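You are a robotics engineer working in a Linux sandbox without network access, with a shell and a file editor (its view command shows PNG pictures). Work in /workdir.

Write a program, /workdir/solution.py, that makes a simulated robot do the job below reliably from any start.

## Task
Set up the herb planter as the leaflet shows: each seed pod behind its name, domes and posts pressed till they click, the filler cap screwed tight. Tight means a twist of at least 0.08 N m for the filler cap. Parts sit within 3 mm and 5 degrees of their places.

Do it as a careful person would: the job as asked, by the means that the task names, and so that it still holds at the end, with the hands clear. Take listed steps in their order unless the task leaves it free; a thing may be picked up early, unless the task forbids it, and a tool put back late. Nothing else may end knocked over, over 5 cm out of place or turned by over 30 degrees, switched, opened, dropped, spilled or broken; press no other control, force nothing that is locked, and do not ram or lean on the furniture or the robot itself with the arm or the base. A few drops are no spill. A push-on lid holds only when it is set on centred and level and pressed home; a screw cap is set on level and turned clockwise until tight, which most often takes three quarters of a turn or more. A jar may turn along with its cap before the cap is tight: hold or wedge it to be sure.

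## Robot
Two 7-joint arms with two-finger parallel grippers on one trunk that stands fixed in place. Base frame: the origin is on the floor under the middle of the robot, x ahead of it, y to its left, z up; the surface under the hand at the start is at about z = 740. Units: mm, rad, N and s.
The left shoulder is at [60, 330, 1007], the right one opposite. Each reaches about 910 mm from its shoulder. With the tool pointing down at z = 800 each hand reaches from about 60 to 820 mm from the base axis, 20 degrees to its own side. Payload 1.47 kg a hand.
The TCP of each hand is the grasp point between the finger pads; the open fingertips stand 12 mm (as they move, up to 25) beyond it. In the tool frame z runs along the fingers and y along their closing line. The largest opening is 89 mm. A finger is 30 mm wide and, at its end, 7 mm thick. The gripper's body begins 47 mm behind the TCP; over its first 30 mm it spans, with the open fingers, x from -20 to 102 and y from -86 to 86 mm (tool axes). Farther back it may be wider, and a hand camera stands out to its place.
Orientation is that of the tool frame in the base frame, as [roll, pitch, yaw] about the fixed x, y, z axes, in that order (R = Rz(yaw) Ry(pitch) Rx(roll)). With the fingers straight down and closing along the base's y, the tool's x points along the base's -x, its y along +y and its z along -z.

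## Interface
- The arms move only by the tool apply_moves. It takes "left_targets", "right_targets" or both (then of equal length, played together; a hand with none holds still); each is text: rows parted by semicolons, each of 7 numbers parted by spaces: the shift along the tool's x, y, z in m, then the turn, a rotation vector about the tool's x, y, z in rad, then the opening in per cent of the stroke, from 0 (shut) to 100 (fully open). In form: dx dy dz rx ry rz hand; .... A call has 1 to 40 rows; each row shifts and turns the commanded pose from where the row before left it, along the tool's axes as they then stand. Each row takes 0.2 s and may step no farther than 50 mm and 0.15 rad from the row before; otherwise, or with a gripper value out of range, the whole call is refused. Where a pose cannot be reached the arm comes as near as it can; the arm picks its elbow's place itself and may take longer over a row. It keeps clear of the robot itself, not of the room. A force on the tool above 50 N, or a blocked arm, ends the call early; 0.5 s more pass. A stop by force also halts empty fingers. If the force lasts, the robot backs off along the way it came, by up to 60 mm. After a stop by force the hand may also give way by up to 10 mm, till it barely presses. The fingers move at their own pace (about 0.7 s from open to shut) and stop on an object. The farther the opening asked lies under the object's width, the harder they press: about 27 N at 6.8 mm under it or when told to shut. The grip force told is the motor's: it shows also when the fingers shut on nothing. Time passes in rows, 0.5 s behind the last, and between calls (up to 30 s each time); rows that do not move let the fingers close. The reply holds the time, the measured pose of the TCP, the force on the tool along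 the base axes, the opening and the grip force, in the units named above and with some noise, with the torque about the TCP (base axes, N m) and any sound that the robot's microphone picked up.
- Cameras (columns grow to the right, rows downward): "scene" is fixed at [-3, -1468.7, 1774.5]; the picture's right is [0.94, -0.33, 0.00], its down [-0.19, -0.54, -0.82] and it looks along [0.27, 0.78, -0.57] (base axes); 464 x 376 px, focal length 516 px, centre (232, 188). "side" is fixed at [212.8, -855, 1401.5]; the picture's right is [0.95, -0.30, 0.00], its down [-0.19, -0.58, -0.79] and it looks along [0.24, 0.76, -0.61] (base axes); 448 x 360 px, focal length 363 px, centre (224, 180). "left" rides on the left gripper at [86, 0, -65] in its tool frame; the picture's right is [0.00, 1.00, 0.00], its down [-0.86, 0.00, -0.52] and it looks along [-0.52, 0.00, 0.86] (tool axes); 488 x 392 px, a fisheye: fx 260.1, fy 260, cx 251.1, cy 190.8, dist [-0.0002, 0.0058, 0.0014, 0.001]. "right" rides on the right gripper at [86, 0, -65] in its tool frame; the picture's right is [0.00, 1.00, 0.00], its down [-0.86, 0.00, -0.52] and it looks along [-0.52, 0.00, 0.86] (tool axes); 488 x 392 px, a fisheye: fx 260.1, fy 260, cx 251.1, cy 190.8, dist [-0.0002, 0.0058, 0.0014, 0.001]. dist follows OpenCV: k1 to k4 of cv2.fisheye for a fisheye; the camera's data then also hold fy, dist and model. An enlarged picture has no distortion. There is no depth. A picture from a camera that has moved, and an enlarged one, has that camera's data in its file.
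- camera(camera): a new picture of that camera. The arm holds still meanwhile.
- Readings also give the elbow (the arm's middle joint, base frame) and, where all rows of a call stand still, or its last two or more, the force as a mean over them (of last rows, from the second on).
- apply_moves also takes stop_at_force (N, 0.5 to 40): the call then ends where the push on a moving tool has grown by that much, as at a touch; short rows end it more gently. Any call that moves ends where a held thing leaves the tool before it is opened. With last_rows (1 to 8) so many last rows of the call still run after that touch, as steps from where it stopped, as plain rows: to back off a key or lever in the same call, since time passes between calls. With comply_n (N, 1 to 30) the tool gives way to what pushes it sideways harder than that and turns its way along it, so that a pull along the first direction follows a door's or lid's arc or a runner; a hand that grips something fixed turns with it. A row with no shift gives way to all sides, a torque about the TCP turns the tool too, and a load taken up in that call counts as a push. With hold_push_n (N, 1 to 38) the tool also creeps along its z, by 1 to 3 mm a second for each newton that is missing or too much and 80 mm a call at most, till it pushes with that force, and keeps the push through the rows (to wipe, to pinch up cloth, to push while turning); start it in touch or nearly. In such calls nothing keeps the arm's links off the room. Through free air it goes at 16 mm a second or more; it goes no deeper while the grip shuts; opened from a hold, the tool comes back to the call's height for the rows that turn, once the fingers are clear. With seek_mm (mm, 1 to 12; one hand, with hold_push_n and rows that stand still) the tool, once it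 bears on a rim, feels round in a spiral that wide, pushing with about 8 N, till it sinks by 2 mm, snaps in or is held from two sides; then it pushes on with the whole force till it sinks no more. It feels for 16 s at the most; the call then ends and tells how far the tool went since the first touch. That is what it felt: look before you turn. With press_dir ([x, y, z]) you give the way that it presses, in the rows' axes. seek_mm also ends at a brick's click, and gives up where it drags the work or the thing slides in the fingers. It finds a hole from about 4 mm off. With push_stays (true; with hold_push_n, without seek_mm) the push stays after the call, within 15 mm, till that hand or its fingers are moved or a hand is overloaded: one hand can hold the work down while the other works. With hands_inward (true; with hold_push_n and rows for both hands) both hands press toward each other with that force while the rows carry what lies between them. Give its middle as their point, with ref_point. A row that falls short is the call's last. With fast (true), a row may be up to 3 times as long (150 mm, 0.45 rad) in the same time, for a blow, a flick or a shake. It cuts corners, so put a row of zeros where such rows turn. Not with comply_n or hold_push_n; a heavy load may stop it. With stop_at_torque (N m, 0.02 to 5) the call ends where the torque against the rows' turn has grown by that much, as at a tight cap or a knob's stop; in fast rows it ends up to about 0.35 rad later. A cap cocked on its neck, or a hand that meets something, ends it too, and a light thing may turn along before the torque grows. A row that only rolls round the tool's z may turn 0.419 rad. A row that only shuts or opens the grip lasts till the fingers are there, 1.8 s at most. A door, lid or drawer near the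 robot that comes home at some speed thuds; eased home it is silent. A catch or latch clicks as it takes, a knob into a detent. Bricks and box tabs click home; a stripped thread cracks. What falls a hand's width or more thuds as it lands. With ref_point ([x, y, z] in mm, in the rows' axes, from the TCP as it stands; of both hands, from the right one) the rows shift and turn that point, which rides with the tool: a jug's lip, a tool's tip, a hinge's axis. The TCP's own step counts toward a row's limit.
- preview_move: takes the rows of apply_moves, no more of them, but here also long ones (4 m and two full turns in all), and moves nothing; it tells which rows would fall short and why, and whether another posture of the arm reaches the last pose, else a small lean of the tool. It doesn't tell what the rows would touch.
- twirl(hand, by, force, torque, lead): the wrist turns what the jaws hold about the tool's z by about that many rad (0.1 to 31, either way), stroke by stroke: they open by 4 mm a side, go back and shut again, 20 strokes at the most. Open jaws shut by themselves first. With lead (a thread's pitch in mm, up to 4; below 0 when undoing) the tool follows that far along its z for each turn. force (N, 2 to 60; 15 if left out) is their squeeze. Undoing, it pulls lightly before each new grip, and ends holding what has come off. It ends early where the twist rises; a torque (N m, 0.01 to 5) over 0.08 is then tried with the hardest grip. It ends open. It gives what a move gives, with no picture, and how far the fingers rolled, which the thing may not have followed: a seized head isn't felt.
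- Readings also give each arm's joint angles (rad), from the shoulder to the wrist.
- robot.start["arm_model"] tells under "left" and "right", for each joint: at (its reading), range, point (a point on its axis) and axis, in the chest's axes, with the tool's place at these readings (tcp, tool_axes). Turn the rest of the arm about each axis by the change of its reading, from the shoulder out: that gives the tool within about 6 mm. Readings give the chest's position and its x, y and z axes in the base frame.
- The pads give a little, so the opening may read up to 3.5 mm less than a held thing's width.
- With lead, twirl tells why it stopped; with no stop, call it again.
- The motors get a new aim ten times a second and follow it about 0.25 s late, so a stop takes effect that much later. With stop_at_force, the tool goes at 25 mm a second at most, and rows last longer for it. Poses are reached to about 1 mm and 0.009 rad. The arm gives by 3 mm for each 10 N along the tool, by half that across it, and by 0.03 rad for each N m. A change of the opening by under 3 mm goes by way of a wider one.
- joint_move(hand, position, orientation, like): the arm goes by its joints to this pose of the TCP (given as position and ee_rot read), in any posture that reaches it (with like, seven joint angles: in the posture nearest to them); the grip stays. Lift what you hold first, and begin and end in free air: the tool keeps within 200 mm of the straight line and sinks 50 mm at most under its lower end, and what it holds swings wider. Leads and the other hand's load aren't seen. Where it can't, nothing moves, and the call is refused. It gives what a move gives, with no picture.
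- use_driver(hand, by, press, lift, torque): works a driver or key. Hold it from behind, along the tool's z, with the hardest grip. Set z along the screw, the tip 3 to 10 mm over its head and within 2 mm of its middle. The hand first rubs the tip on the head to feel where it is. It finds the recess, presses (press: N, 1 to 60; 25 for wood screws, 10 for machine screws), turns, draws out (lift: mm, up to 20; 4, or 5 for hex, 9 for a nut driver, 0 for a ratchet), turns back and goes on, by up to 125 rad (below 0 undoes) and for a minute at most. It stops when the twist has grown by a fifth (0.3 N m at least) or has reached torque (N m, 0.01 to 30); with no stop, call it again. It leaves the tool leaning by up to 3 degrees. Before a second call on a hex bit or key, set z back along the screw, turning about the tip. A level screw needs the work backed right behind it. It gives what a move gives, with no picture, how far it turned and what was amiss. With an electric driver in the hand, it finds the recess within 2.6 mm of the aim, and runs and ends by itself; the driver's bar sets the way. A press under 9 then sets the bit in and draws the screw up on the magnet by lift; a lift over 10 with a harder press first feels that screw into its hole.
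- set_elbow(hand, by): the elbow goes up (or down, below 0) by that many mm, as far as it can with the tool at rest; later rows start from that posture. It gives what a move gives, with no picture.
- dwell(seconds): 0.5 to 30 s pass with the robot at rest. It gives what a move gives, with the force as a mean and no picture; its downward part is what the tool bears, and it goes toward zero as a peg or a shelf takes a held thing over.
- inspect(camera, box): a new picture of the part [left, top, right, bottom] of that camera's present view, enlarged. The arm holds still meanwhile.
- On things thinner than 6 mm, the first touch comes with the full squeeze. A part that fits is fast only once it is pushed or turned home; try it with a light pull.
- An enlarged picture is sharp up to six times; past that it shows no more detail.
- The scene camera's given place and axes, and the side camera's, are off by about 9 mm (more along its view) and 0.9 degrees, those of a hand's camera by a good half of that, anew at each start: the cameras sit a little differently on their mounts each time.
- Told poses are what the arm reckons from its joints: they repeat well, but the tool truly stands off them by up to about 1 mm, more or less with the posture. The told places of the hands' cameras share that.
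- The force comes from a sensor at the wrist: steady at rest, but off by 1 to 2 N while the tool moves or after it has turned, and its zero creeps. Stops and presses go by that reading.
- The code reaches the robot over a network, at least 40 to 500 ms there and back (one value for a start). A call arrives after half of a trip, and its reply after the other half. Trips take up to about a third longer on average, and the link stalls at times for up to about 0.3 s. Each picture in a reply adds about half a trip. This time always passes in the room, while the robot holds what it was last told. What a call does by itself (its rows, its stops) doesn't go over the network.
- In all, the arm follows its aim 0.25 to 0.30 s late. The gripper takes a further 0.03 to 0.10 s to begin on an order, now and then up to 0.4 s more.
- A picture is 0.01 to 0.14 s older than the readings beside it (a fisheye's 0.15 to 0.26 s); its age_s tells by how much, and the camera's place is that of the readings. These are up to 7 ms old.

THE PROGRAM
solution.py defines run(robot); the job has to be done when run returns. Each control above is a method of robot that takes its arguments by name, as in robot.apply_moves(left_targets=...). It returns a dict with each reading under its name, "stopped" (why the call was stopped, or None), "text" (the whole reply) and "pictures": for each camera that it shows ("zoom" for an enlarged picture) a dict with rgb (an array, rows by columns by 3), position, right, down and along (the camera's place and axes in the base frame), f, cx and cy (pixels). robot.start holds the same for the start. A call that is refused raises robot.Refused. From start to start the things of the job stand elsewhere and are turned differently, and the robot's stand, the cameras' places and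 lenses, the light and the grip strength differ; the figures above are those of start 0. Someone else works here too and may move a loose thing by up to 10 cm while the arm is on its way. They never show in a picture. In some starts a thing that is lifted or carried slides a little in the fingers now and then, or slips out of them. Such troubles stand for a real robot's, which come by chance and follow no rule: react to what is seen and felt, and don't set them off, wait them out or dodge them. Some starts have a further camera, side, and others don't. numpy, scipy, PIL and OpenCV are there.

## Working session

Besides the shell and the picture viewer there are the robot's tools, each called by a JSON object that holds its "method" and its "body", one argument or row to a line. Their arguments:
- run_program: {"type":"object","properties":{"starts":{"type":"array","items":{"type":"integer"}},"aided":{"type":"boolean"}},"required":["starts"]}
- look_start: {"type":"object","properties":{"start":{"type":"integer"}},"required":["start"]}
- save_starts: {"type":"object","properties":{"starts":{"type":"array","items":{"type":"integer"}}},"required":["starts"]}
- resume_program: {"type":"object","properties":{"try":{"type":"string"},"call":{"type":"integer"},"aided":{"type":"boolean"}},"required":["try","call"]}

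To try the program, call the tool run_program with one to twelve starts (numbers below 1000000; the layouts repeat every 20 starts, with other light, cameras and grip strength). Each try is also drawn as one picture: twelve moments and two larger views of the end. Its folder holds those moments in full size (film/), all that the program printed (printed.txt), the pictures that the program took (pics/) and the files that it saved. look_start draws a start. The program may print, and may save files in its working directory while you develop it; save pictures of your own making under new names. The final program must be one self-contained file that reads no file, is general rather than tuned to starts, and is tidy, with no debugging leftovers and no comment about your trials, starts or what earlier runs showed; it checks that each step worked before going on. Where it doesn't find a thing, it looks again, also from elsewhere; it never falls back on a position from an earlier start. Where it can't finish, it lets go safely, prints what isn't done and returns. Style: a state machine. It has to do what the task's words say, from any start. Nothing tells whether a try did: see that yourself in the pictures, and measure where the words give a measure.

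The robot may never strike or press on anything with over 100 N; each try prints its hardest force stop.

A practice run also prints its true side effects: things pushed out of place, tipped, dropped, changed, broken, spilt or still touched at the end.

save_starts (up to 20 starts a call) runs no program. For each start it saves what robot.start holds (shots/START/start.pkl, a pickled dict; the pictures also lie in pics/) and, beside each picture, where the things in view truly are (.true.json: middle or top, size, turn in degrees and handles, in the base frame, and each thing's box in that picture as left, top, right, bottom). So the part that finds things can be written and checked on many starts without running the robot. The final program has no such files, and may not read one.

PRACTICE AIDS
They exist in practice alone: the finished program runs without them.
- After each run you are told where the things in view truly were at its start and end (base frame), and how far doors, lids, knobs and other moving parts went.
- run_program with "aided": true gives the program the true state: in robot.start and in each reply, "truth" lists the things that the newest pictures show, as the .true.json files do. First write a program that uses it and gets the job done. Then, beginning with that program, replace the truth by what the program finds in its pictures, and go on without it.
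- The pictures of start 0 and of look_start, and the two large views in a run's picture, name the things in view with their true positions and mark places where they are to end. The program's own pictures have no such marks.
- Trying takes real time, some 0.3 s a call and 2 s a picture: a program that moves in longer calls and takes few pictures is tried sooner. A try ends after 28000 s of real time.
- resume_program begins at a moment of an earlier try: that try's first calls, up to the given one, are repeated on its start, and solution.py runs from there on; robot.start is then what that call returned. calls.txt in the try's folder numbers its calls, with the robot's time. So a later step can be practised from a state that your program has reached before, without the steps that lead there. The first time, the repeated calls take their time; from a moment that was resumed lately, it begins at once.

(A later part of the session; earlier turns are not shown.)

```bash
cd /workdir; cat dev/src/b_vision.py
```

```text
# ---------------------------------------------------------------- vision

WORK_XS, WORK_YS = (150.0, 960.0), (-760.0, 720.0)
TO_TONE = np.array([[1 / 3, 1 / 3, 1 / 3], [1.2, -1.2, 0], [0, -1.2, 1.2]], np.float32).T


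def soft_step(value):
    return 0.5 + 0.5 * np.tanh(value)


def unlikeness(tones, colour):
    """How far tones lie from a colour in any light that it may have."""
    *rgb, dimmest, brightest = COLOURS[colour]
    tone = np.float32(rgb) @ TO_TONE
    light = np.clip(tones @ tone / (tone @ tone), dimmest, brightest)
    return np.linalg.norm(tones - light[..., None] * tone, axis=-1)


def likeness(tones, colour):
    """From 0 to 1: whether tones show a colour rather than the table, in light or in shade."""
    if colour == "clear":
        tint = (tones[..., 2] - 0.5 * tones[..., 1]) / np.maximum(tones[..., 0], 0.5)
        return (soft_step((tint - 0.05) / 0.03) * soft_step((0.3 - tint) / 0.05)
                * soft_step((tones[..., 0] - 1.0) / 0.12) * soft_step((tones[..., 1] + 0.25) / 0.05))
    from_table = np.linalg.norm(tones - np.clip(tones[..., :1], 0.6, 1.3) * np.float32(X), axis=-1)
    from_colour = unlikeness(tones, colour)
    strength = np.linalg.norm((np.float32(COLOURS[colour][:3]) @ TO_TONE)[1:])
    return soft_step((from_table - from_colour) / 0.05) * soft_step((0.08 + 0.3 * strength - from_colour) / 0.05)


def is_bare(tones):
    """Whether tones show the table."""
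    return (np.linalg.norm(tones[..., 1:], axis=-1) < 0.07 * tones[..., 0]) & (np.abs(tones[..., 0] - 1.05) < 0.45)


class View:
    """A picture with its camera's pose. Tones are brightness and two tints, relative to the table's colour."""

    def __init__(self, picture, tool, mount, width):
        self.lens = picture
        self.tool, self.width = tool, width
        self.fisheye = picture.get("model") == "fisheye"
        self.focal = np.array([picture["f"], picture.get("fy", picture["f"])])
        self.centre = np.array([picture["cx"], picture["cy"]]) - 0.5
        self.rgb = picture["rgb"].astype(np.float32)
        self.size = np.array(self.rgb.shape[1::-1])
        self.tones = None
        pieces = gripper_shape(round(width)).pieces
        self.hand = Thing("hand", Shape(pieces[:1] + pieces[4:]), tool)
        self.mount(mount)

    def mount(self, mount):
        self.pose = self.tool @ mount
        self.eye = self.pose[:3, 3]

    def balance(self, table_colour):
        self.tones = (self.rgb / np.float32(table_colour)) @ TO_TONE

    def pixels(self, points):
        seen = (points - self.eye) @ self.pose[:3, :3]
        across, depth = seen[..., :2], seen[..., 2:]
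        if not self.fisheye:
            return self.centre + self.focal * across / np.maximum(depth, 1e-3)
        radius = np.linalg.norm(across, axis=-1, keepdims=True) + 1e-9
        angle = np.arctan2(radius, depth)
        bent = angle * np.polyval([*self.lens["dist"][::-1], 1], angle ** 2)
        return self.centre + self.focal * across * bent / radius

    def contains(self, pixels, border=3):
        inside = ((pixels > border) & (pixels < self.size - 1 - border)).all(-1)
        return inside & (np.linalg.norm((pixels - self.centre) / self.focal, axis=-1) < 1.05) if self.fisheye else inside

    def sample(self, image, pixels):
        grid = np.float32(pixels).reshape(pixels.shape[0], -1, 2)
        values = cv2.remap(image, grid, None, cv2.INTER_CUBIC, borderMode=cv2.BORDER_REPLICATE)
        return values.reshape(pixels.shape[:-1] + image.shape[2:])

    def sees(self, points, blockers=()):
        """Whether points lie in the picture with neither the hand nor one of the blockers before them."""
        seen = self.contains(self.pixels(points))
        things = (self.hand, *blockers)
        towards = np.array([thing.middle for thing in things]) - self.eye
        nearest = (towards ** 2).sum(1) - ((unit(points - self.eye) @ towards.T) ** 2).max(0, initial=0)
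        for thing in (thing for thing, gap in zip(things, nearest) if gap < thing.shape.radius ** 2):
            back = inverse(thing.pose)
            for piece in thing.shape.pieces:
                seen[seen] = piece.entry(place(back, self.eye), place(back, points[seen])) > 0.995
        return seen


class Edges:
    """Edge points of a model, and how well the picture shows an edge at each offset across them."""

    def __init__(self, view, edges, pose, reach, blockers=None):
        points, tangents, outward, colours = edges
        points, tangents, outward = place(pose, points), tangents @ pose[:3, :3].T, outward @ pose[:3, :3].T
        size = np.linalg.norm(points - view.eye, axis=1) / view.focal[0]
        seen = view.contains(view.pixels(points))
        if blockers is not None:
            beside = [points + side * size[:, None] * outward for side in (-2, 2)]
            seen &= view.sees(np.vstack(beside), blockers).reshape(2, -1).all(0)
        self.view, self.points, self.size = view, points[seen], size[seen]
        if len(self.points) < 8:
            return
        self.pixels = view.pixels(self.points)
        along = unit(view.pixels(self.points + 0.1 * tangents[seen]) - self.pixels)
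        across = view.pixels(self.points + 0.1 * outward[seen]) - self.pixels
        self.normals = unit(across - along * (across * along).sum(1, keepdims=True))
        offsets = np.arange(-reach - 3, reach + 3.1, 0.5)
        grid = (self.pixels[:, None, None] + offsets[:, None, None] * self.normals[:, None, None]
                + np.arange(-2, 3)[:, None] * along[:, None, None])
        tones = view.sample(view.tones, grid).mean(2)
        inner, outer = tones[:, 1:-11], tones[:, 11:-1]
        self.offsets = offsets[6:-6]
        self.slope = np.linalg.norm(tones[:, 8:-4] - tones[:, 4:-8], axis=-1)
        self.score = np.zeros_like(self.slope)
        for colour in np.unique(colours[seen]):
            rows = colours[seen] == colour
            within, without = unlikeness(inner[rows], colour), unlikeness(outer[rows], colour)
            gate = soft_step((without - within) / 0.05 + 0.4)
            if colour != "clear":
                gate *= 0.3 + 0.7 * soft_step((0.3 - within) / 0.1)
            self.score[rows] = gate * self.slope[rows] ** 2 / (self.slope[rows] ** 2 + 0.12 ** 2)

    def nearest(self, spread):
        """For each point the offset of its likeliest edge, and how much that counts."""
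        before, here, after = self.slope[:, :-2], self.slope[:, 1:-1], self.slope[:, 2:]
        merit = self.score[:, 1:-1] * ((here >= before) & (here > after))
        best = (merit * here ** 0.5 / (1 + (self.offsets[1:-1] / spread) ** 2)).argmax(1)
        before, here, after, merit = (a[np.arange(len(best)), best] for a in (before, here, after, merit))
        fine = 0.25 * (before - after) / np.minimum(before - 2 * here + after, -1e-6)
        return self.offsets[1:-1][best] + np.clip(fine, -0.5, 0.5), np.where(merit > 0.12, merit, 0)


@dataclass
class Freedom:
    """A way that a thing may lie off a guess: along a direction, or about it; how far to search; how far at most."""
    direction: np.ndarray
    search: float = 0.0
    sigma: float = 100.0
    pivot: np.ndarray = None

    def motion(self, amount):
        if self.pivot is None:
            return frame(self.direction * amount)
        return turned(np.eye(4), self.direction * amount, self.pivot)

    def effect(self, edges):
        """Pixels across each edge for a unit of this motion."""
        moved = place(self.motion(1e-4), edges.points)
        return ((edges.view.pixels(moved) - edges.pixels) * edges.normals).sum(1) / 1e-4


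def resting(shape, pose, search, height=None):
    """The freedoms of a thing that may have slid and turned on what it rests on."""
    freedoms = [Freedom(X, search), Freedom(Y, search)]
    if not shape.round or 0.1 < tilt(pose) < 3.0:
        freedoms.append(Freedom(Z, 0.7 * search / shape.radius, 1.0, place(pose, shape.middle)))
    if height is not None:
        freedoms.append(Freedom(Z, 0.0, height))
    return freedoms


def tumbling(shape, pose, search):
    """The freedoms of a thing that may lie any way."""
    turns = [Freedom(axis, search / shape.radius, 1.0, place(pose, shape.middle)) for axis in pose[:3, :3].T]
    return [Freedom(axis, search) for axis in (X, Y, Z)] + (turns[:2] if shape.round else turns)


@dataclass
class Fit:
    pose: np.ndarray
    quality: float = 0.0
    count: int = 0

    @property
    def support(self):
        """How many more edge points the pictures bear out than not."""
        return self.count * (2 * self.quality - 1)


def fit_outline(views, shape, guess, freedoms, blockers=(), play=0.2):
    """The pose near a guess at which a shape's edges lie best on those of the pictures, give or take `play` mm."""
    amounts = np.zeros(len(freedoms))
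    stiffness = np.diag([freedom.sigma ** -2 for freedom in freedoms])

    def posed():
        pose = guess
        for freedom, amount in zip(freedoms[::-1], amounts[::-1]):
            pose = freedom.motion(amount) @ pose
        return pose

    def traced(reach):
        pose, found = posed(), []
        for view in views:
            eye = place(inverse(pose), view.eye)
            extent = 2 * shape.radius / np.linalg.norm(eye - shape.middle)
            grain = np.clip(extent / 90, 2 / view.focal[0], 4.5 / view.focal[0])
            edges = Edges(view, shape.edges(eye, grain), pose, reach(view), blockers)
            if len(edges.points) >= 8:
                found.append((edges, np.stack([freedom.effect(edges) for freedom in freedoms], 1)))
        if not found:
            raise Trouble("too little of it is in view")
        return found

    try:
        spans = np.array([freedom.search for freedom in freedoms])
        for stage in range(3 if spans.any() else 0):
            reach = max(np.linalg.norm(effect * spans, axis=1).max() for _, effect in traced(lambda view: 1))
            found = traced(lambda view: min(int(reach) + 2, 80))
            effects = np.abs(np.vstack([effect for _, effect in found]))
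            most = int(6000 ** (1 / np.count_nonzero(spans))) // 2
            counts = np.minimum(np.ceil(spans * np.percentile(effects, 90, axis=0)), most).astype(int)
            trials = np.array(list(itertools.product(*(np.linspace(-s, s, 2 * n + 1) for s, n in zip(spans, counts)))))
            blur = 1 + int(2 * (spans / np.maximum(counts, 1) * effects.mean(0)).max())
            total = np.zeros(len(trials))
            for edges, effect in found:
                score = cv2.dilate(edges.score, np.ones((1, blur | 1)))
                column = np.rint(2 * (trials @ effect.T - edges.offsets[0])).astype(int)
                total += score[np.arange(len(score)), np.clip(column, 0, score.shape[1] - 1)].sum(1)
            amounts += trials[(total * (1 - 0.03 * ((trials / (spans + 1e-9)) ** 2).sum(1))).argmax()]
            if stage and blur <= 3:
                break
            spans = 0.3 * spans
        for spread in (2.5, 1.5, 1.0):
            found = traced(lambda view: int(2 + spread * (1 if view.fisheye else 8 * play)))
            effect = np.vstack([effect for _, effect in found])
            offset, merit = np.hstack([edges.nearest(spread if edges.view.fisheye else 5 * play * spread) for edges, _ in found])
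            slack = np.hstack([np.hypot(0.45, play / edges.size) for edges, _ in found])
            step = np.zeros(len(freedoms))
            for _ in range(6):
                miss = (offset - effect @ step) / slack
                weight = merit / (1 + (miss / spread) ** 2) ** 2 / (3 * slack) ** 2
                normal = effect.T * weight @ effect + stiffness
                step = np.linalg.solve(normal, effect.T * weight @ offset - stiffness @ amounts)
            amounts += step
    except Trouble:
        return Fit(guess)
    quality = np.mean(np.minimum(merit / 0.35, 1) * (np.abs(miss) < 1.7))
    return Fit(posed(), quality, len(miss))


def plan_grid(step, heights):
    return np.stack(np.meshgrid(np.arange(*WORK_XS, step), np.arange(*WORK_YS, step), heights, indexing="ij"), -1)


def candidates(views, shape, table, blockers):
    """Likely poses of a shape standing on the table, judged by its colour in a plan view, the best first."""
    piece = shape.pieces[0]
    back, left = shape.high[:2]
    step = 2.5 if shape.round else 5.0
    height = 0 if shape is LEAFLET else piece.points[:, 2].max() - (12 if shape is DOME else 4 if shape.round else 0)
    grid = plan_grid(step, [table + height])[:, :, 0]
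    coarse = grid[2::4, 2::4]
    evidence = np.zeros((*grid.shape[:2], 3), np.float32)
    for view in views:
        weight = view.sees(coarse.reshape(-1, 3), blockers).reshape(coarse.shape[:2])
        weight = np.float32(weight * (300 / np.linalg.norm(coarse - view.eye, axis=-1)) ** 4)
        weight = cv2.resize(weight, grid.shape[1::-1], interpolation=cv2.INTER_NEAREST)
        tones = cv2.GaussianBlur(view.tones, (0, 0), 1.0)
        layers = np.dstack([likeness(tones, piece.colour), is_bare(tones), np.ones(tones.shape[:2])])
        evidence += weight[..., None] * view.sample(np.float32(layers), view.pixels(grid))
    shown, bare, seen = (evidence[..., layer] / (evidence[..., 2] + 1e-6) for layer in range(3))
    bare_around, seen_around = (cv2.blur(image, (int((130 + 2 * left) / step),) * 2) for image in (bare, seen))
    reach = int(math.hypot(back, left) / step) + 7
    u, v = np.meshgrid(*[np.arange(-reach, reach + 1) * step] * 2, indexing="ij")
    yaws = [0.0] if shape.round else np.radians(np.arange(*{TANK: (-180, 180), LEAFLET: (-60, 61)}.get(shape, (0, 180)), 5))
    scores = []
    for yaw in yaws:
        x, y = u * math.cos(yaw) + v * math.sin(yaw), v * math.cos(yaw) - u * math.sin(yaw)
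        if shape.round:
            outside = np.hypot(x, y) - (back if shape is not POT else 21)
        elif shape is LEAFLET:
            outside = np.maximum.reduce([-x, np.abs(y) - left, np.where(x > 70, np.inf, -np.inf)])
        else:
            outside = np.maximum(np.abs(x) - back, np.abs(y) - left)
        body, around = outside < -1, (outside > 3) & (outside < (12 if shape.round else 22))
        if shape is TANK:
            body &= (np.abs(x - TROUGH_X) > 32) | (np.abs(y) > 157)
        if shape is DECK:
            holes = np.hypot(x, (y + 30) % 60 - 30) < 15
            body, around = body & ~holes, around | (body & holes)
        cover, rim, body_seen, rim_seen = (cv2.filter2D(image, -1, np.float32(mask) / mask.sum())
                                           for image in (shown, seen) for mask in (body, around))
        scores.append(cover / np.maximum(body_seen, 0.75) - 0.8 * rim / np.maximum(rim_seen, 0.5))
    scores = np.array(scores)
    best = scores.max(0) * (bare_around > 0.15 * seen_around)
    while best.max() > 0.2:
        i, j = np.unravel_index(best.argmax(), best.shape)
        yield frame((*grid[i, j, :2], table), Z * yaws[scores[:, i, j].argmax()])
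        best[np.linalg.norm(grid - grid[i, j], axis=-1) < (1.3 * back if shape.round else 50)] = 0


def bareness(views, points, things):
    """For each point of a grid, the share of the pictures that show the table there, of those that can see it."""
    seen = np.array([view.sees(points.reshape(-1, 3), things).reshape(points.shape[:-1]) for view in views])
    bare = np.array([view.sample(np.float32(is_bare(view.tones)), view.pixels(points)) for view in views])
    return np.float32((seen * bare).sum(0) / (seen.sum(0) + 0.1))


def table_edges(views, height):
    """The lines that bound the table, as rows (a, b, c) with a x + b y + c < 0 inside."""
    grid = plan_grid(10.0, [height])
    bare = cv2.morphologyEx(np.uint8(bareness(views, grid, ())[..., 0] > 0.55), cv2.MORPH_OPEN, np.ones((5, 5)))
    if not bare.any():
        raise Trouble("the table cannot be made out")
    return ConvexHull(grid[bare > 0][:, 0, :2]).equations


def overhang(edges, points):
    """How far each point lies beyond the table's edges; below zero within them."""
    return (points[:, :2] @ edges[:, :2].T + edges[:, 2]).max(1)


def presence(views, points, colour, things, edges):
    """For each point of a grid, how well the pictures agree on something of a colour there that is not yet known.

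    What is seen against a known thing counts little, and nothing if that thing may look the same.
    """
    tone = np.float32([COLOURS[colour][:3]]) @ TO_TONE
    alike = [thing for thing in things
             if thing.shape is LEAFLET or any(unlikeness(tone, piece.colour) < 0.13 for piece in thing.shape.pieces)]
    shown = np.array([view.sample(np.float32(likeness(cv2.GaussianBlur(view.tones, (0, 0), 0.8), colour)),
                                  view.pixels(points)) for view in views])
    likely = shown.sum(0) > 0.8
    likely[likely] = overhang(edges, points[likely]) < 15
    spots, total, weight = points[likely], 0.2, 1.0
    for view, values in zip(views, shown):
        beyond = view.eye + 2 * (spots - view.eye)
        telling = view.sees(spots, [thing for thing in things if thing.shape is not DOME]) * view.sees(beyond, alike)
        if colour in ("metal", "slate"):
            telling = telling * np.where(view.sees(beyond, things), 1.0, 0.15)
        total, weight = total + telling * values[likely], weight + telling
    result = np.zeros(likely.shape, np.float32)
    result[likely] = total / weight
    return result


def rough_poses(views, shape, spot, table, things, edges):
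    """Poses near a spot in which a shape lies well within what the pictures show of its colours."""
    random = np.random.default_rng(0)
    reach = 1.3 * shape.radius + 22
    step = min(5.0, reach / 20)
    low = np.maximum(spot - reach, (-np.inf, -np.inf, table - 0.01))
    grid = np.stack(np.meshgrid(*(np.arange(a, b, step) for a, b in zip(low, spot + reach)), indexing="ij"), -1)
    maps = {colour: presence(views, grid, colour, things, edges) for colour in {piece.colour for piece in shape.pieces}}
    probes = []
    for piece in shape.pieces:
        first, second = random.choice(piece.points, (2, 120 // len(shape.pieces)))
        volume = maps[piece.colour] + 0.5 * np.max(list(maps.values()), 0)
        probes.append((volume, first + random.beta(0.4, 0.4, (len(first), 1)) * (second - first) - shape.middle))
    halo = random.choice(shape.surface, 60) - shape.middle
    halo += 14 * unit((halo / (shape.high - shape.low)) ** 3)
    probes.append((-0.5 * len(shape.pieces) * np.max(list(maps.values()), 0), halo))
    swarms, size, kept = 24, 120, 12
    middles = spot + random.normal(0, shape.radius * np.array([0.35, 0.35, 0.1]), (swarms * size, 3))
    turns = Rotation.from_quat(random.normal(size=(20 * len(middles), 4)))
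    heights = np.abs(turns.as_matrix()[:, 2]) @ (shape.high - shape.low)
    turns = turns[np.sort(np.argsort(heights ** 3 * random.random(len(heights)))[:len(middles)])]
    for spread in (0, *np.geomspace(0.25 * shape.radius, 0.5, 25)):
        scatter = spread * random.random((len(middles), 1)) * (np.arange(len(middles))[:, None] % size >= kept)
        middles = middles + scatter * random.normal(size=middles.shape)
        turns = Rotation.from_rotvec(1.5 * scatter / shape.radius * random.normal(size=middles.shape)) * turns
        middles[:, 2] = np.maximum(middles[:, 2], table - (turns.as_matrix()[:, 2] @ (shape.points - shape.middle).T).min(1))
        scores = sum(map_coordinates(volume, ((turns.as_matrix() @ points.T).transpose(1, 0, 2)
                                              + (middles - low).T[..., None]) / step, order=1).mean(1)
                     for volume, points in probes)
        best = np.argsort(-scores.reshape(swarms, size))[:, :kept] + size * np.arange(swarms)[:, None]
        best = np.tile(best, size // kept).ravel()
        middles, turns, scores = middles[best], turns[best], scores[best]
    found = [frame(middles[best], turns[best].as_rotvec()) for best in size * np.argsort(-scores[::size])]
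    level = [frame(found[0][:3, 3], Z * heading(found[0]))]
    if shape.height < 2 * shape.high[0] and shape.round:
        level += [level[0] @ frame(turn=Z * yaw) @ frame(turn=Y * math.pi / 2) for yaw in np.arange(7) * math.pi / 7]
    poses = []
    for middle, flip in itertools.product(level + found, (0, math.pi)):
        pose = middle @ frame(turn=flip * Y) @ frame(-shape.middle)
        if all(pose[:3, 2] @ other[:3, 2] < 0.93 or np.linalg.norm(place(pose - other, shape.middle)) > 10 for other in poses):
            poses.append(pose)
    return poses[:2 * len(level) + 10]


def lid_is_up(views, pose):
    """Whether a dome's lid is at the end that its pose says: the lid shines brighter than the open end."""
    def brightness(height):
        points = place(pose, np.vstack([ring(radius, (0, 0, height)) for radius in (8, 13, 17)]))
        return sum(view.sample(view.tones, view.pixels(points)[None])[..., 0].mean() for view in views)

    return brightness(DOME.height - 2) > brightness(2)


def calibrate(views, mount, tank):
    """A hand camera's true mount and the tank's pose, from views of the tank and of the open fingers."""
    scale = np.array([1, 1, 1, 0.003, 0.003, 0.003, 1, 1, 1, 0.003])
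    sigma = np.array([4, 4, 4, 4, 4, 4, 100, 100, 10, 100])
    state = np.zeros(10)

    def apply(values):
        change = values * scale
        for view in views:
            view.mount(mount @ frame(change[:3], change[3:6]))
        return mount @ frame(change[:3], change[3:6]), tank @ frame(change[6:9], Z * change[9])

    def misses(values, sightings):
        pose = apply(values)[1]
        terms = [((edges.view.pixels(place(pose if on_tank else edges.view.tool, points)) - found)
                  * edges.normals).sum(1) * weight for edges, on_tank, points, found, weight in sightings]
        return np.concatenate(terms + [values / sigma * 0.3])

    for spread, with_fingers in ((3, False), (2, False), (1, False), (4, True), (1.5, True), (1, True)):
        pose, sightings = apply(state)[1], []
        for view in views:
            own = Fit(pose, 1.0) if with_fingers else fit_outline([view], TANK, pose, resting(TANK, pose, 12, 10.0))
            models = [(False, view.tool, Edges(view, finger_edges(view.width), view.tool, 6))] if with_fingers else []
            if own.quality > 0.3:
                outline = TANK.edges(place(inverse(own.pose), view.eye), 0.015)
                models.append((True, own.pose, Edges(view, outline, own.pose, 4, ())))
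            for on_tank, at, edges in (model for model in models if len(model[2].points) >= 8):
                offset, merit = edges.nearest(1.5 if on_tank else spread)
                sightings.append((edges, on_tank, place(inverse(at), edges.points),
                                  edges.pixels + offset[:, None] * edges.normals, np.sqrt(merit)))
        state = least_squares(misses, state, loss="cauchy", f_scale=0.5 * spread, args=(sightings,)).x
    ends = np.cumsum([len(sighting[2]) for sighting in sightings])
    terms = np.split(misses(state, sightings), ends)
    quality = min(np.mean((np.abs(term) < 1.0) & (sighting[4] > 0))
                  for term, sighting in zip(terms, sightings) if sighting[1])
    return *apply(state), quality
```

```bash
cd /workdir; cat dev/src/d_scene.py dev/src/e_plan.py
```

```text
# ---------------------------------------------------------------- the table

STOCK = [("deck", DECK, 1), ("lamp bar", BAR, 1), ("leaflet", LEAFLET, 1), ("stand", STAND, 1), ("post", POST, 2),
         *((herb + " pod", PODS[herb], 1) for herb in HERBS), ("net pot", POT, 5), ("filler cap", CAP, 1), ("dome", DOME, 5)]


class Scene:
    """What stands where: the tank, the parts seated in it, and the loose things around it."""

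    def __init__(self, tank, views):
        self.tank = Thing("tank", TANK, tank)
        self.table = tank[2, 3]
        self.edges = table_edges(views, self.table)
        self.seated, self.loose = [], []

    def things(self, without=None):
        return [thing for thing in (self.tank, *self.seated, *self.loose) if thing is not without]

    def named(self, name):
        return [thing for thing in self.loose if thing.name == name]

    def missing(self):
        """The things that are neither seated nor known to be on the table: name, shape and how many."""
        names = [thing.name for thing in self.things()]
        return [(name, shape, count - names.count(name)) for name, shape, count in STOCK if names.count(name) < count]

    def blockers(self, thing=None, extra=()):
        """What may hide a thing."""
        return [*(other for other in self.things(thing) if other.shape is not DOME), *extra]

    def witnesses(self, views, thing):
        """The nearest few pictures that show a good part of a thing."""
        def share(view):
            points = thing.shape.edges(place(inverse(thing.pose), view.eye), 0.02)[0]
            return view.sees(place(thing.pose, points), self.blockers(thing)).mean() if len(points) else 0.0

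        return sorted((view for view in views if share(view) > 0.4),
                      key=lambda view: np.linalg.norm(view.eye - thing.position))[:4]

    def holder(self, thing):
        """The stand, if the thing is a post in it."""
        stands = self.named("stand") if thing.shape is POST and tilt(thing.pose) < 0.05 else []
        return next((stand for stand in stands if np.linalg.norm(stand.position - thing.position) < 40), None)

    def move(self, thing, pose):
        """Puts a thing at a pose, along with what is joined to it."""
        assembly = [self.tank, *self.seated]
        joined = assembly if thing in assembly else [thing, *(post for post in self.loose if self.holder(post) is thing)]
        motion = pose @ inverse(thing.pose)
        for other in joined:
            other.pose = motion @ other.pose

    def fit(self, views, thing, freedoms, extra=()):
        return fit_outline(views, thing.shape, thing.pose, freedoms, self.blockers(thing, extra))

    def follow(self, views, guide, extra=()):
        """Corrects the planter's place by the little that one of its parts is seen to be off."""
        shape = TANK_MOUTHS if guide is self.tank else guide.shape
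        fit = fit_outline(views, shape, guide.pose, [Freedom(X, 5, 2.0), Freedom(Y, 5, 2.0)], self.blockers(guide, extra))
        if fit.quality < 0.45:
            raise Trouble(f"the {guide.name} is not where it was")
        self.move(guide, fit.pose)

    def locate_tank(self, views, extra=()):
        """Finds the tank again, wherever it stands."""
        tank, before, fits = self.tank, self.tank.pose, []
        for guess in (before, *itertools.islice(candidates(views, TANK, self.table, extra), 2)):
            self.move(tank, guess)
            fits.append(self.fit(views, tank, resting(TANK, guess, 14, 1.0), extra))
        best = max(fits, key=lambda fit: fit.quality)
        moved = np.abs(place(best.pose, TANK.points) - place(before, TANK.points)).max() > 2
        self.move(tank, best.pose if moved and best.quality > 0.55 else before)
        if best.quality <= 0.55:
            raise Trouble("the tank cannot be made out")

    def overlaps(self, thing):
        """Whether a standing thing would be inside another one."""
        low = thing.shape.low * 0.6 if thing.shape is not LEAFLET else np.array([0, -150, 0])
        points = place(thing.pose, np.linspace(low * Y, -low * Y, 9))
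        for other in self.things(thing):
            local = place(inverse(other.pose), points)[:, :2]
            if ((local > other.shape.low[:2] - 3) & (local < other.shape.high[:2] + 3)).all(1).any():
                return True
        return False

    def search(self, views, name, shape, count, least=0.35):
        """Adds the `count` likeliest things of a shape that stand upright where they are kept."""
        if shape is POST:
            posts = (Thing(name, POST, stand.pose @ frame((0, y, 4))) for stand in self.named("stand") for y in STAND_YS)
            self.loose += [post for post in posts if self.fit(views, post, resting(POST, post.pose, 2)).quality > 0.35
                           and all(np.linalg.norm(post.position - other.position) > 8 for other in self.loose)][:count]
            return
        rated = []
        guesses = (Thing(name, shape, pose) for pose in candidates(views, shape, self.table, self.blockers()))
        for thing in itertools.islice((thing for thing in guesses if not self.overlaps(thing)), count + 3):
            witnesses = self.witnesses(views, thing)
            for search in (45, 45) if shape is LEAFLET else (8,) if shape.round else (14,):
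                fit = self.fit(witnesses, thing, resting(shape, thing.pose, search))
                thing.pose = fit.pose
            rated.append((fit.quality - 0.2 / max(len(witnesses), 1), thing))
        for rating, thing in sorted(rated, key=lambda entry: -entry[0]):
            if rating > least and count and not self.overlaps(thing):
                self.loose.append(thing)
                count -= 1

    def review(self, views):
        """Forgets the loose things that the pictures no longer show in their places."""
        def gone(thing):
            witnesses = self.witnesses(views, thing)
            freedoms = [Freedom(X, 0, 1.5), Freedom(Y, 0, 1.5)]
            return witnesses and self.fit(witnesses, thing, freedoms).quality < (0.2 if thing.shape is LEAFLET else 0.4)

        self.loose = [thing for thing in self.loose if not gone(thing)]

    def sightings(self, views, shape):
        """Spots with a shape's colour that nothing known accounts for, the likeliest first."""
        grid = plan_grid(5.0, self.table + np.array([9, 28, 52, 78, 100]))
        seen = presence(views, grid, shape.pieces[0].colour, self.things(), self.edges)
        size = 1.3 if shape.round else 4.0
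        score = gaussian_filter(seen, (size, size, 0)) - gaussian_filter(seen, (4 + 2 * size, 4 + 2 * size, 0))
        while score.max() > 0.05:
            spot = peak = grid[np.unravel_index(score.argmax(), score.shape)]
            peaks = np.maximum(score - 0.3 * score.max(), 0) * (np.abs(grid[..., 2] - spot[2]) < 1)
            for _ in range(4):
                weight = peaks * (np.linalg.norm(grid - spot, axis=-1) < shape.radius)
                spot = np.tensordot(weight, grid, 3) / weight.sum()
            yield spot
            for centre in (peak, spot):
                score[np.linalg.norm((grid - centre)[..., :2], axis=-1) < 12 + 0.7 * shape.radius] = 0

    def gaps(self, points, without=None):
        """How far each point is from the table and the things on it; below zero inside them."""
        gaps = points[:, 2] - self.table
        for other in self.things(without):
            local = place(inverse(other.pose), points)
            for piece in other.shape.pieces:
                gaps = np.minimum(gaps, (local @ piece.planes[:, :3].T + piece.planes[:, 3]).max(1))
        return gaps

    def can_lie(self, thing):
        """Whether a thing rests on something without being sunk into it, as only an upright part may be."""
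        gaps = self.gaps(surface_points([thing]))
        return (gaps.min() < 6 and thing.corners[:, 2].min() > self.table - 4
                and (tilt(thing.pose) < 0.5 or np.mean(gaps < -2.5) < 0.12)
                and all(np.linalg.norm(other.middle - thing.middle) > 12 for other in self.things() if other.shape is thing.shape))

    def identify(self, views, name, shape, spot, guesses=()):
        """The thing of a shape that close pictures show at a spot, however it lies; None if they show none."""
        blockers, fits = self.blockers(), []
        standing = [pose for height in ((0, 65) if shape.round else (0, 30, 65, 105)) if shape is not POST
                    for pose in itertools.islice(candidates(views, shape, self.table + height, blockers), 12)
                    if np.hypot(*(pose[:2, 3] - spot[:2])) < max(30, 0.7 * shape.radius)]
        for pose in (*guesses, *standing[:8], *rough_poses(views, shape, spot, self.table, self.things(), self.edges)):
            for search in (7, 2) if shape.round else (30, 8, 2):
                fit = fit_outline(views, shape, pose, tumbling(shape, pose, search), blockers)
                pose = fit.pose
            if fit.quality > 0.5 and self.can_lie(Thing(name, shape, pose)) and (shape is not DOME or lid_is_up(views, pose)):
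                fits.append(fit)
        if not fits:
            return None
        best = max(fits, key=lambda fit: fit.support)
        thing = Thing(name, shape, best.pose)
        if tilt(thing.pose) < 0.15:
            level = frame(thing.middle, Z * heading(thing.pose)) @ frame(-shape.middle)
            fit = fit_outline(views, shape, level, [*resting(shape, level, 3), Freedom(Z, 2)], blockers)
            if fit.quality > best.quality - 0.08:
                thing.pose = fit.pose
                thing.pose[2, 3] = self.table if fit.pose[2, 3] < self.table + 3 else fit.pose[2, 3]
                return thing
        if shape.round:
            thing.pose = thing.pose @ frame(turn=Z * math.atan2(thing.pose[2, 1], thing.pose[2, 0]))
        return thing

    def free_spots(self, views, radius):
        """Points of the table that are bare for some way around."""
        grid = plan_grid(10.0, [self.table])
        bare = np.uint8(bareness(views, grid, ())[..., 0] > 0.6)
        return grid[10 * cv2.distanceTransform(bare, cv2.DIST_L2, 5) > radius][:, 0]

    def read_tags(self, views):
        """The herbs whose names stand on the tank's front, from left to right."""
        votes = np.zeros((len(SLOT_YS), len(HERBS)))
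        for view in views:
            if place(inverse(self.tank.pose), view.eye)[0] < TANK.low[0] - 40:
                for slot, middle in enumerate(SLOT_YS):
                    spots = place(self.tank.pose, [(TANK.low[0], middle + y, TAG_HEIGHT + z)
                                                   for y in range(-20, 21, 2) for z in range(-10, 11, 2)])
                    tones = view.sample(view.tones, view.pixels(spots)[None])[0]
                    votes[slot] += [(likeness(tones, herb) * view.sees(spots)).mean() for herb in HERBS]
        slots, herbs = linear_sum_assignment(-votes)
        if votes[slots, herbs].min() < 0.04:
            raise Trouble("the names on the tank cannot be made out")
        return [HERBS[herb] for herb in herbs]


# ---------------------------------------------------------------- jobs and grips

@dataclass(frozen=True)
class Kind:
    """How a kind of part is held and seated. Heights count from the part's underside."""
    width: float        # between the fingers
    tips: float         # height of the fingertips
    hold: float         # height of the middle of the grip
    seat: float         # height of the underside above the table, once it is seated
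    entry: float        # how far it sinks into or over what takes it
    low_width: float    # the same for a second grip, which leaves the first one free for the other hand
    low_holds: tuple
    sinks: bool = False     # the fingertips must stay above what takes it, and it drops the last of the way
    clicks: bool = False
    leans: tuple = (0.0, 0.15, -0.15, 0.3, -0.3, 0.45)

    @property
    def fastens(self):
        return self.clicks or self is CAP_KIND


CAP_KIND = Kind(33.6, 3.5, 10.0, 60.5, 10.5, 33.6, (-3.0,), leans=(0.0,))
DECK_KIND = Kind(58.0, 7.5, 12.5, 54.0, 6.0, 58.0, (-1.0,), leans=(0.0,))
POT_KIND = Kind(46.6, 35.0, 43.5, 27.6, 42.4, 30.0, (13.0,), sinks=True)
POD_KIND = Kind(26.7, 49.0, 56.0, 30.5, 51.0, 25.0, (20.0,), sinks=True)
DOME_KIND = Kind(46.6, 8.0, 18.0, 73.0, 8.5, 46.6, (12.0,), clicks=True)
POST_KIND = Kind(16.0, 132.0, 148.0, POST_SEAT, 28.0, 16.0, (80.0, 45.0, 12.0, 150.0), clicks=True)
BAR_KIND = Kind(48.0, 4.0, 13.0, 196.0, 14.0, 48.0, (1.0,))

SPARE = 14.0        # how much wider than a part the fingers open
TIGHT = 1.0         # the least room that they need beside other things
HOVER = 68.0        # a lift that takes the fingers or a part over the loose parts
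TURNS = np.radians(np.arange(0, 360, 15))


@dataclass(eq=False)
class Job:
    """A part and its spot: in the axes of the part of the job `base`, or else of the tank."""
    name: str
    kind: Kind
    spot: tuple
    base: "Job" = None
    part: Thing = None
    fastened: bool = False


def list_jobs(herbs):
    deck = Job("deck", DECK_KIND, (TROUGH_X, 0))
    pots = [Job("net pot", POT_KIND, (0, y), deck) for y in SLOT_YS]
    pods = [Job(herb + " pod", POD_KIND, (0, 0), pot) for herb, pot in zip(herbs, pots)]
    domes = [Job("dome", DOME_KIND, (0, 0), pot) for pot in pots]
    posts = [Job("post", POST_KIND, (TROUGH_X, y)) for y in POST_YS]
    return [Job("filler cap", CAP_KIND, NECK), deck, *pots, *pods, *domes, *posts, Job("lamp bar", BAR_KIND, (TROUGH_X, 0))]


@dataclass
class Plan:
    """A way to take a part. Grips are poses of a hand in the part's axes.

    The part goes straight to its seat; or through the other hand, which takes it by `next_grip`; or first `aside`;
    or the shut fingers only `drag` it into the open.
    """
    merit: float
    job: Job
    arm: Arm
    part: Thing
    grip: np.ndarray
    width: float
    next_grip: np.ndarray = None
    aside: bool = False
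    drag: np.ndarray = None


def grip_pose(kind, yaw, lean):
    tips = kind.tips + (0 if kind.sinks else 16 * abs(math.sin(lean)))
    return hand_pose((0, 0, kind.hold), yaw, lean) @ frame(Z * ((kind.hold - tips) / math.cos(lean) - fingertip(kind.width)))


def grip_yaws(part):
    return TURNS if part.shape.round else TURNS[[6, 18]]


def lowest_tip(pose, width):
    return place(pose, [(x, y * (width / 2 + 7.5), fingertip(width)) for x in (-16, 16) for y in (-1, 1)])[:, 2].min()


def drop_height(kind, grip):
    """The last of a part's way down, which is left to its weight because the fingers have no room."""
    return max(kind.entry + 2 - lowest_tip(grip, kind.width), 0) if kind.sinks else 0.0


def elbow_room(arm, pose, width, points):
    """How much wider than a part the fingers best open, and the room that they then have."""
    for spare in (SPARE, 10.0, 6.0):
        room = arm.clearance(pose, width + spare, points)
        if room > 3:
            break
    return spare, room


def comfort(arm, pose, width, points, least=-np.inf):
    """How well a hand can work at a pose and rise from it; not at all with less room than `least`."""
    raised = shifted(pose, Z * HOVER)
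    if not (arm.reaches(pose) and arm.reaches(raised)):
        return -np.inf
    spare, room = elbow_room(arm, pose, width, points)
    if room < least:
        return -np.inf
    span, roll, _ = arm.posture(raised)
    return (min(room, 12) - 8 * max(3 - room, 0) - 2 * (SPARE - spare)
            - 0.1 * max(span - 590, 0) - 0.5 * roll ** 2 - 10 * (math.pi - tilt(pose)))


class Planner:
    """Works out which hand takes a part, and how."""

    def __init__(self, scene, arms):
        self.scene, self.arms = scene, arms

    def base(self, job):
        return job.base.part if job.base else self.scene.tank

    def seat(self, job, turn=0.0):
        tank = self.scene.tank
        x, y, _ = place(self.base(job).pose, (*job.spot, 0))
        return frame((x, y, tank.position[2] + job.kind.seat), Z * (heading(tank.pose) + turn))

    def is_seated(self, job, part):
        corners = place(inverse(self.seat(job)), part.corners)
        off = np.abs([corners.min(0) - part.shape.low, corners.max(0) - part.shape.high])
        return tilt(part.pose) < 0.09 and off.max() < 3.5

    def level(self, job, part):
        """A seated part's pose, rid of any error in its height and tilt."""
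        return frame((*part.middle[:2], self.seat(job)[2, 3]), Z * (heading(self.scene.tank.pose)
                     + wrap(2 * (heading(part.pose) - heading(self.scene.tank.pose))) / 2 * (not part.shape.round)))

    def under(self, jobs, part):
        """The job on whose seat a part already stands, if there is one."""
        for job in jobs:
            off = part.position - self.seat(job)[:3, 3]
            if job.name == part.name and tilt(part.pose) < 0.1 and np.hypot(*off[:2]) < 3 and off[2] < job.kind.entry - 1:
                return job
        return None

    def seatings(self, job, part, arm, grip):
        """The turns at the seat that a hand may choose for a part held by a grip, and their merits."""
        kind = job.kind
        near = surface_points(thing for thing in self.scene.things(part) if kind not in (CAP_KIND, DECK_KIND)
                              and not (kind.sinks and thing is self.base(job)))
        turns = TURNS - hand_yaw(grip) if part.shape.round else np.array([0, math.pi])
        poses = [shifted(self.seat(job, turn), Z * drop_height(kind, grip)) @ grip for turn in turns]
        across = 3 * np.abs(np.sin(turns + hand_yaw(grip))) * (kind is not CAP_KIND)
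        return turns, across + [comfort(arm, pose, kind.width, near) for pose in poses]

    def direct(self, job, part, arm):
        """Plans that take a more or less upright part straight to its seat."""
        kind, near = job.kind, surface_points(self.scene.things(part))
        for lean, rise in [*((lean, 0) for lean in kind.leans), (0, 4)] if tilt(part.pose) < 0.9 else ():
            grips = [shifted(grip_pose(kind, yaw, lean), Z * rise) for yaw in grip_yaws(part)]
            merits = [comfort(arm, part.pose @ grip, kind.width, near, TIGHT) - 60 * abs((part.pose @ grip)[2, 1]) - 3 * rise
                      if lowest_tip(part.pose @ grip, kind.width) > self.scene.table + 1 else -np.inf for grip in grips]
            if max(merits) > -np.inf:
                giving = self.seatings(job, part, arm, grips[0])[1].max()
                yield from (Plan(merit + giving, job, arm, part, grip, kind.width) for merit, grip in zip(merits, grips))
                if max(merits) + giving > 18 - 20 * abs(lean):
                    return

    def from_above(self, part, arm, width, holds, turns, offsets=(0,)):
        """Grips of a part that lies any way, the best first. The fingers shut on a point at one of the heights `holds`."""
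        near, found = surface_points(self.scene.things(part)), []
        for hold, turn, lean, offset in itertools.product(holds, turns, TURNS, offsets):
            grip = frame(Z * hold, turn) @ frame(turn=Y * lean) @ frame((offset, 0, 9 - fingertip(width)))
            pose = part.pose @ grip
            if pose[2, 2] > -0.8 or abs(pose[2, 1]) > 0.3:
                continue
            least = max(self.scene.table + 2.5 - lowest_tip(pose, width), 0) / -pose[2, 2]
            for back in (back for back in (least, least + 4) if back < 5.5):
                merit = comfort(arm, pose @ frame(-Z * back), width, near, TIGHT)
                if merit > -np.inf and box_distance(place(frame(Z * back) @ inverse(grip), part.shape.surface),
                                                    gripper_boxes(min(width + SPARE, STROKE))) > 2:
                    merit -= 30 * abs(pose[2, 1]) + 0.5 * abs(offset) + 3 * holds.index(hold)
                    found.append((merit, grip @ frame(-Z * back)))
                    break
        return sorted(found, key=lambda way: -way[0])

    def indirect(self, job, part, arm):
        """Plans that hand a part over to the other hand, or that first move it to a better spot."""
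        kind, taker, yaws = job.kind, next(other for other in self.arms if other is not arm), grip_yaws(part)
        giving = self.seatings(job, part, taker, grip_pose(kind, yaws[0], 0))[1].max()
        for merit, grip in self.from_above(part, arm, kind.low_width, kind.low_holds, yaws[:, None] * Z)[:12]:
            yield Plan(merit - 50, job, arm, part, grip, kind.low_width, aside=True)
            if giving > -np.inf and (next_grip := self.next_grip(kind, part, arm, taker, grip)) is not None:
                yield Plan(merit + min(giving, 0) - 15, job, arm, part, grip, kind.low_width, next_grip)
        height = part.shape.height
        if part.shape.round and height < STROKE - SPARE:
            for merit, grip in self.from_above(part, arm, height, (height / 2,), TURNS[[6, 18], None] * X, (0, -8, 8)):
                yield Plan(merit - 55, job, arm, part, grip, height, aside=True)

    def way_out(self, job, part):
        """The shortest drag to a spot where a part can be taken. A part that would roll goes along its axis."""
        scene, pose, points = self.scene, part.pose, surface_points([part])
        core = points[points[:, 2] > points[:, 2].min() + 5]
        tightest = min(scene.gaps(core, part).min(), 0) - 2
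        if part.shape.round and abs(pose[2, 2]) < 0.7:
            ways = [side * unit(pose[:3, 2] * (1, 1, 0)) for side in (1, -1)]
        else:
            ways = list(ring(1, 0, 8) @ scene.tank.pose[:3, :3].T)
        best, longer = None, 0
        for length in range(10, 260, 10):
            ways = [way for way in ways if scene.gaps(core + length * way, part).min() > tightest
                    and overhang(scene.edges, points + length * way).max() < max(overhang(scene.edges, points).max(), -5)]
            if best is not None:
                return best + 10 * unit(best) * any(way @ unit(best) > 0.99 for way in ways)
            for way in ways if length in (20, 40, 70, 100, 140, 190, 240) else ():
                part.pose = shifted(pose, length * way)
                merit = max((plan.merit for plan in self.takings(job, part)), default=-np.inf)
                part.pose = pose
                if merit > (-np.inf if best is None else longer):
                    best, longer = length * way, merit
        return None

    def drags(self, job, part):
        """Plans that press the shut fingers on a hemmed-in part and drag it into the open."""
        if (drag := self.way_out(job, part)) is None:
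            return
        near, points = surface_points(self.scene.things(part)), surface_points([part])
        top = points[np.linalg.norm((points - part.middle)[:, :2], axis=1) < 19, 2].max()
        for arm, yaw, offset in itertools.product(self.arms, TURNS, (0, -8, 8)):
            pose = hand_pose((*part.middle[:2], top), yaw) @ frame((offset, 0, -fingertip(0)))
            merit = min(comfort(arm, shifted(pose, share * drag), -6, near, TIGHT) for share in (0, 0.5, 1))
            yield Plan(merit - 0.5 * abs(offset) - 60, job, arm, part, inverse(part.pose) @ pose, 0.0, drag=drag)

    @staticmethod
    def offered(arm, grip, height=1020.0):
        """The pose of a part that a hand holds out level toward the other hand."""
        poses = [hand_pose((440, 0, height), arm.sign * lean, lean) @ inverse(grip) for lean in (math.pi / 2, -math.pi / 2)]
        return poses[1] if poses[1][2, 2] > poses[0][2, 2] + 0.3 else poses[0]

    def next_grip(self, kind, part, giver, taker, grip):
        """The grip by which the taker can best take a part from the giver, if there is one."""
        hand = place(grip, gripper_shape(round(kind.low_width) + 10).surface)
        hand = np.vstack([hand, place(grip, gripper_shape(round(kind.low_width)).surface)])
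        offered, rated = self.offered(giver, grip), []
        for yaw, rise in itertools.product(grip_yaws(part), (0, 5)):
            next_grip = shifted(grip_pose(kind, yaw, 0), Z * rise)
            pose = offered @ next_grip
            if taker.reaches(pose) and pose[2, 2] < 0.3 and taker.sign * pose[1, 2] < 0.35:
                gap = box_distance(place(inverse(next_grip), hand), gripper_boxes(kind.width) + gripper_boxes(kind.width + SPARE))
                if gap > 2.5:
                    rated.append((min(gap, 8) - rise - taker.posture(pose)[1] ** 2, next_grip))
        return max(rated, key=lambda way: way[0])[1] if rated else None

    def takings(self, job, part):
        found = [plan for arm in self.arms for plan in self.direct(job, part, arm) if plan.merit > -np.inf]
        if max((plan.merit for plan in found), default=-np.inf) < -15:
            found += [plan for arm in self.arms for plan in self.indirect(job, part, arm)]
        return found

    def free_pose(self, plan, views):
        """A pose on the bare table, near the planter, in which a held part may be put down as it lay."""
        arm, part, near = plan.arm, plan.part, surface_points(self.scene.things())
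        wanted = (420, 0.3 * self.seat(plan.job)[1, 3], 0)
        for room in (35, 15):
            spots = sorted(self.scene.free_spots(views, room + 20), key=lambda spot: np.linalg.norm(spot - wanted))
            for spot, turn in itertools.product(spots[::3], TURNS[::2]):
                pose = turned(part.pose, Z * turn, part.middle)
                pose = shifted(pose, spot - (*part.middle[:2], part.corners[:, 2].min()))
                hand = pose @ inverse(arm.load.pose)
                if (comfort(arm, hand, plan.width, near[:0]) > 3 and arm.clearance(hand, plan.width + SPARE, near, arm.load) > room):
                    return pose
        raise Trouble("there is no room to put it down")
```

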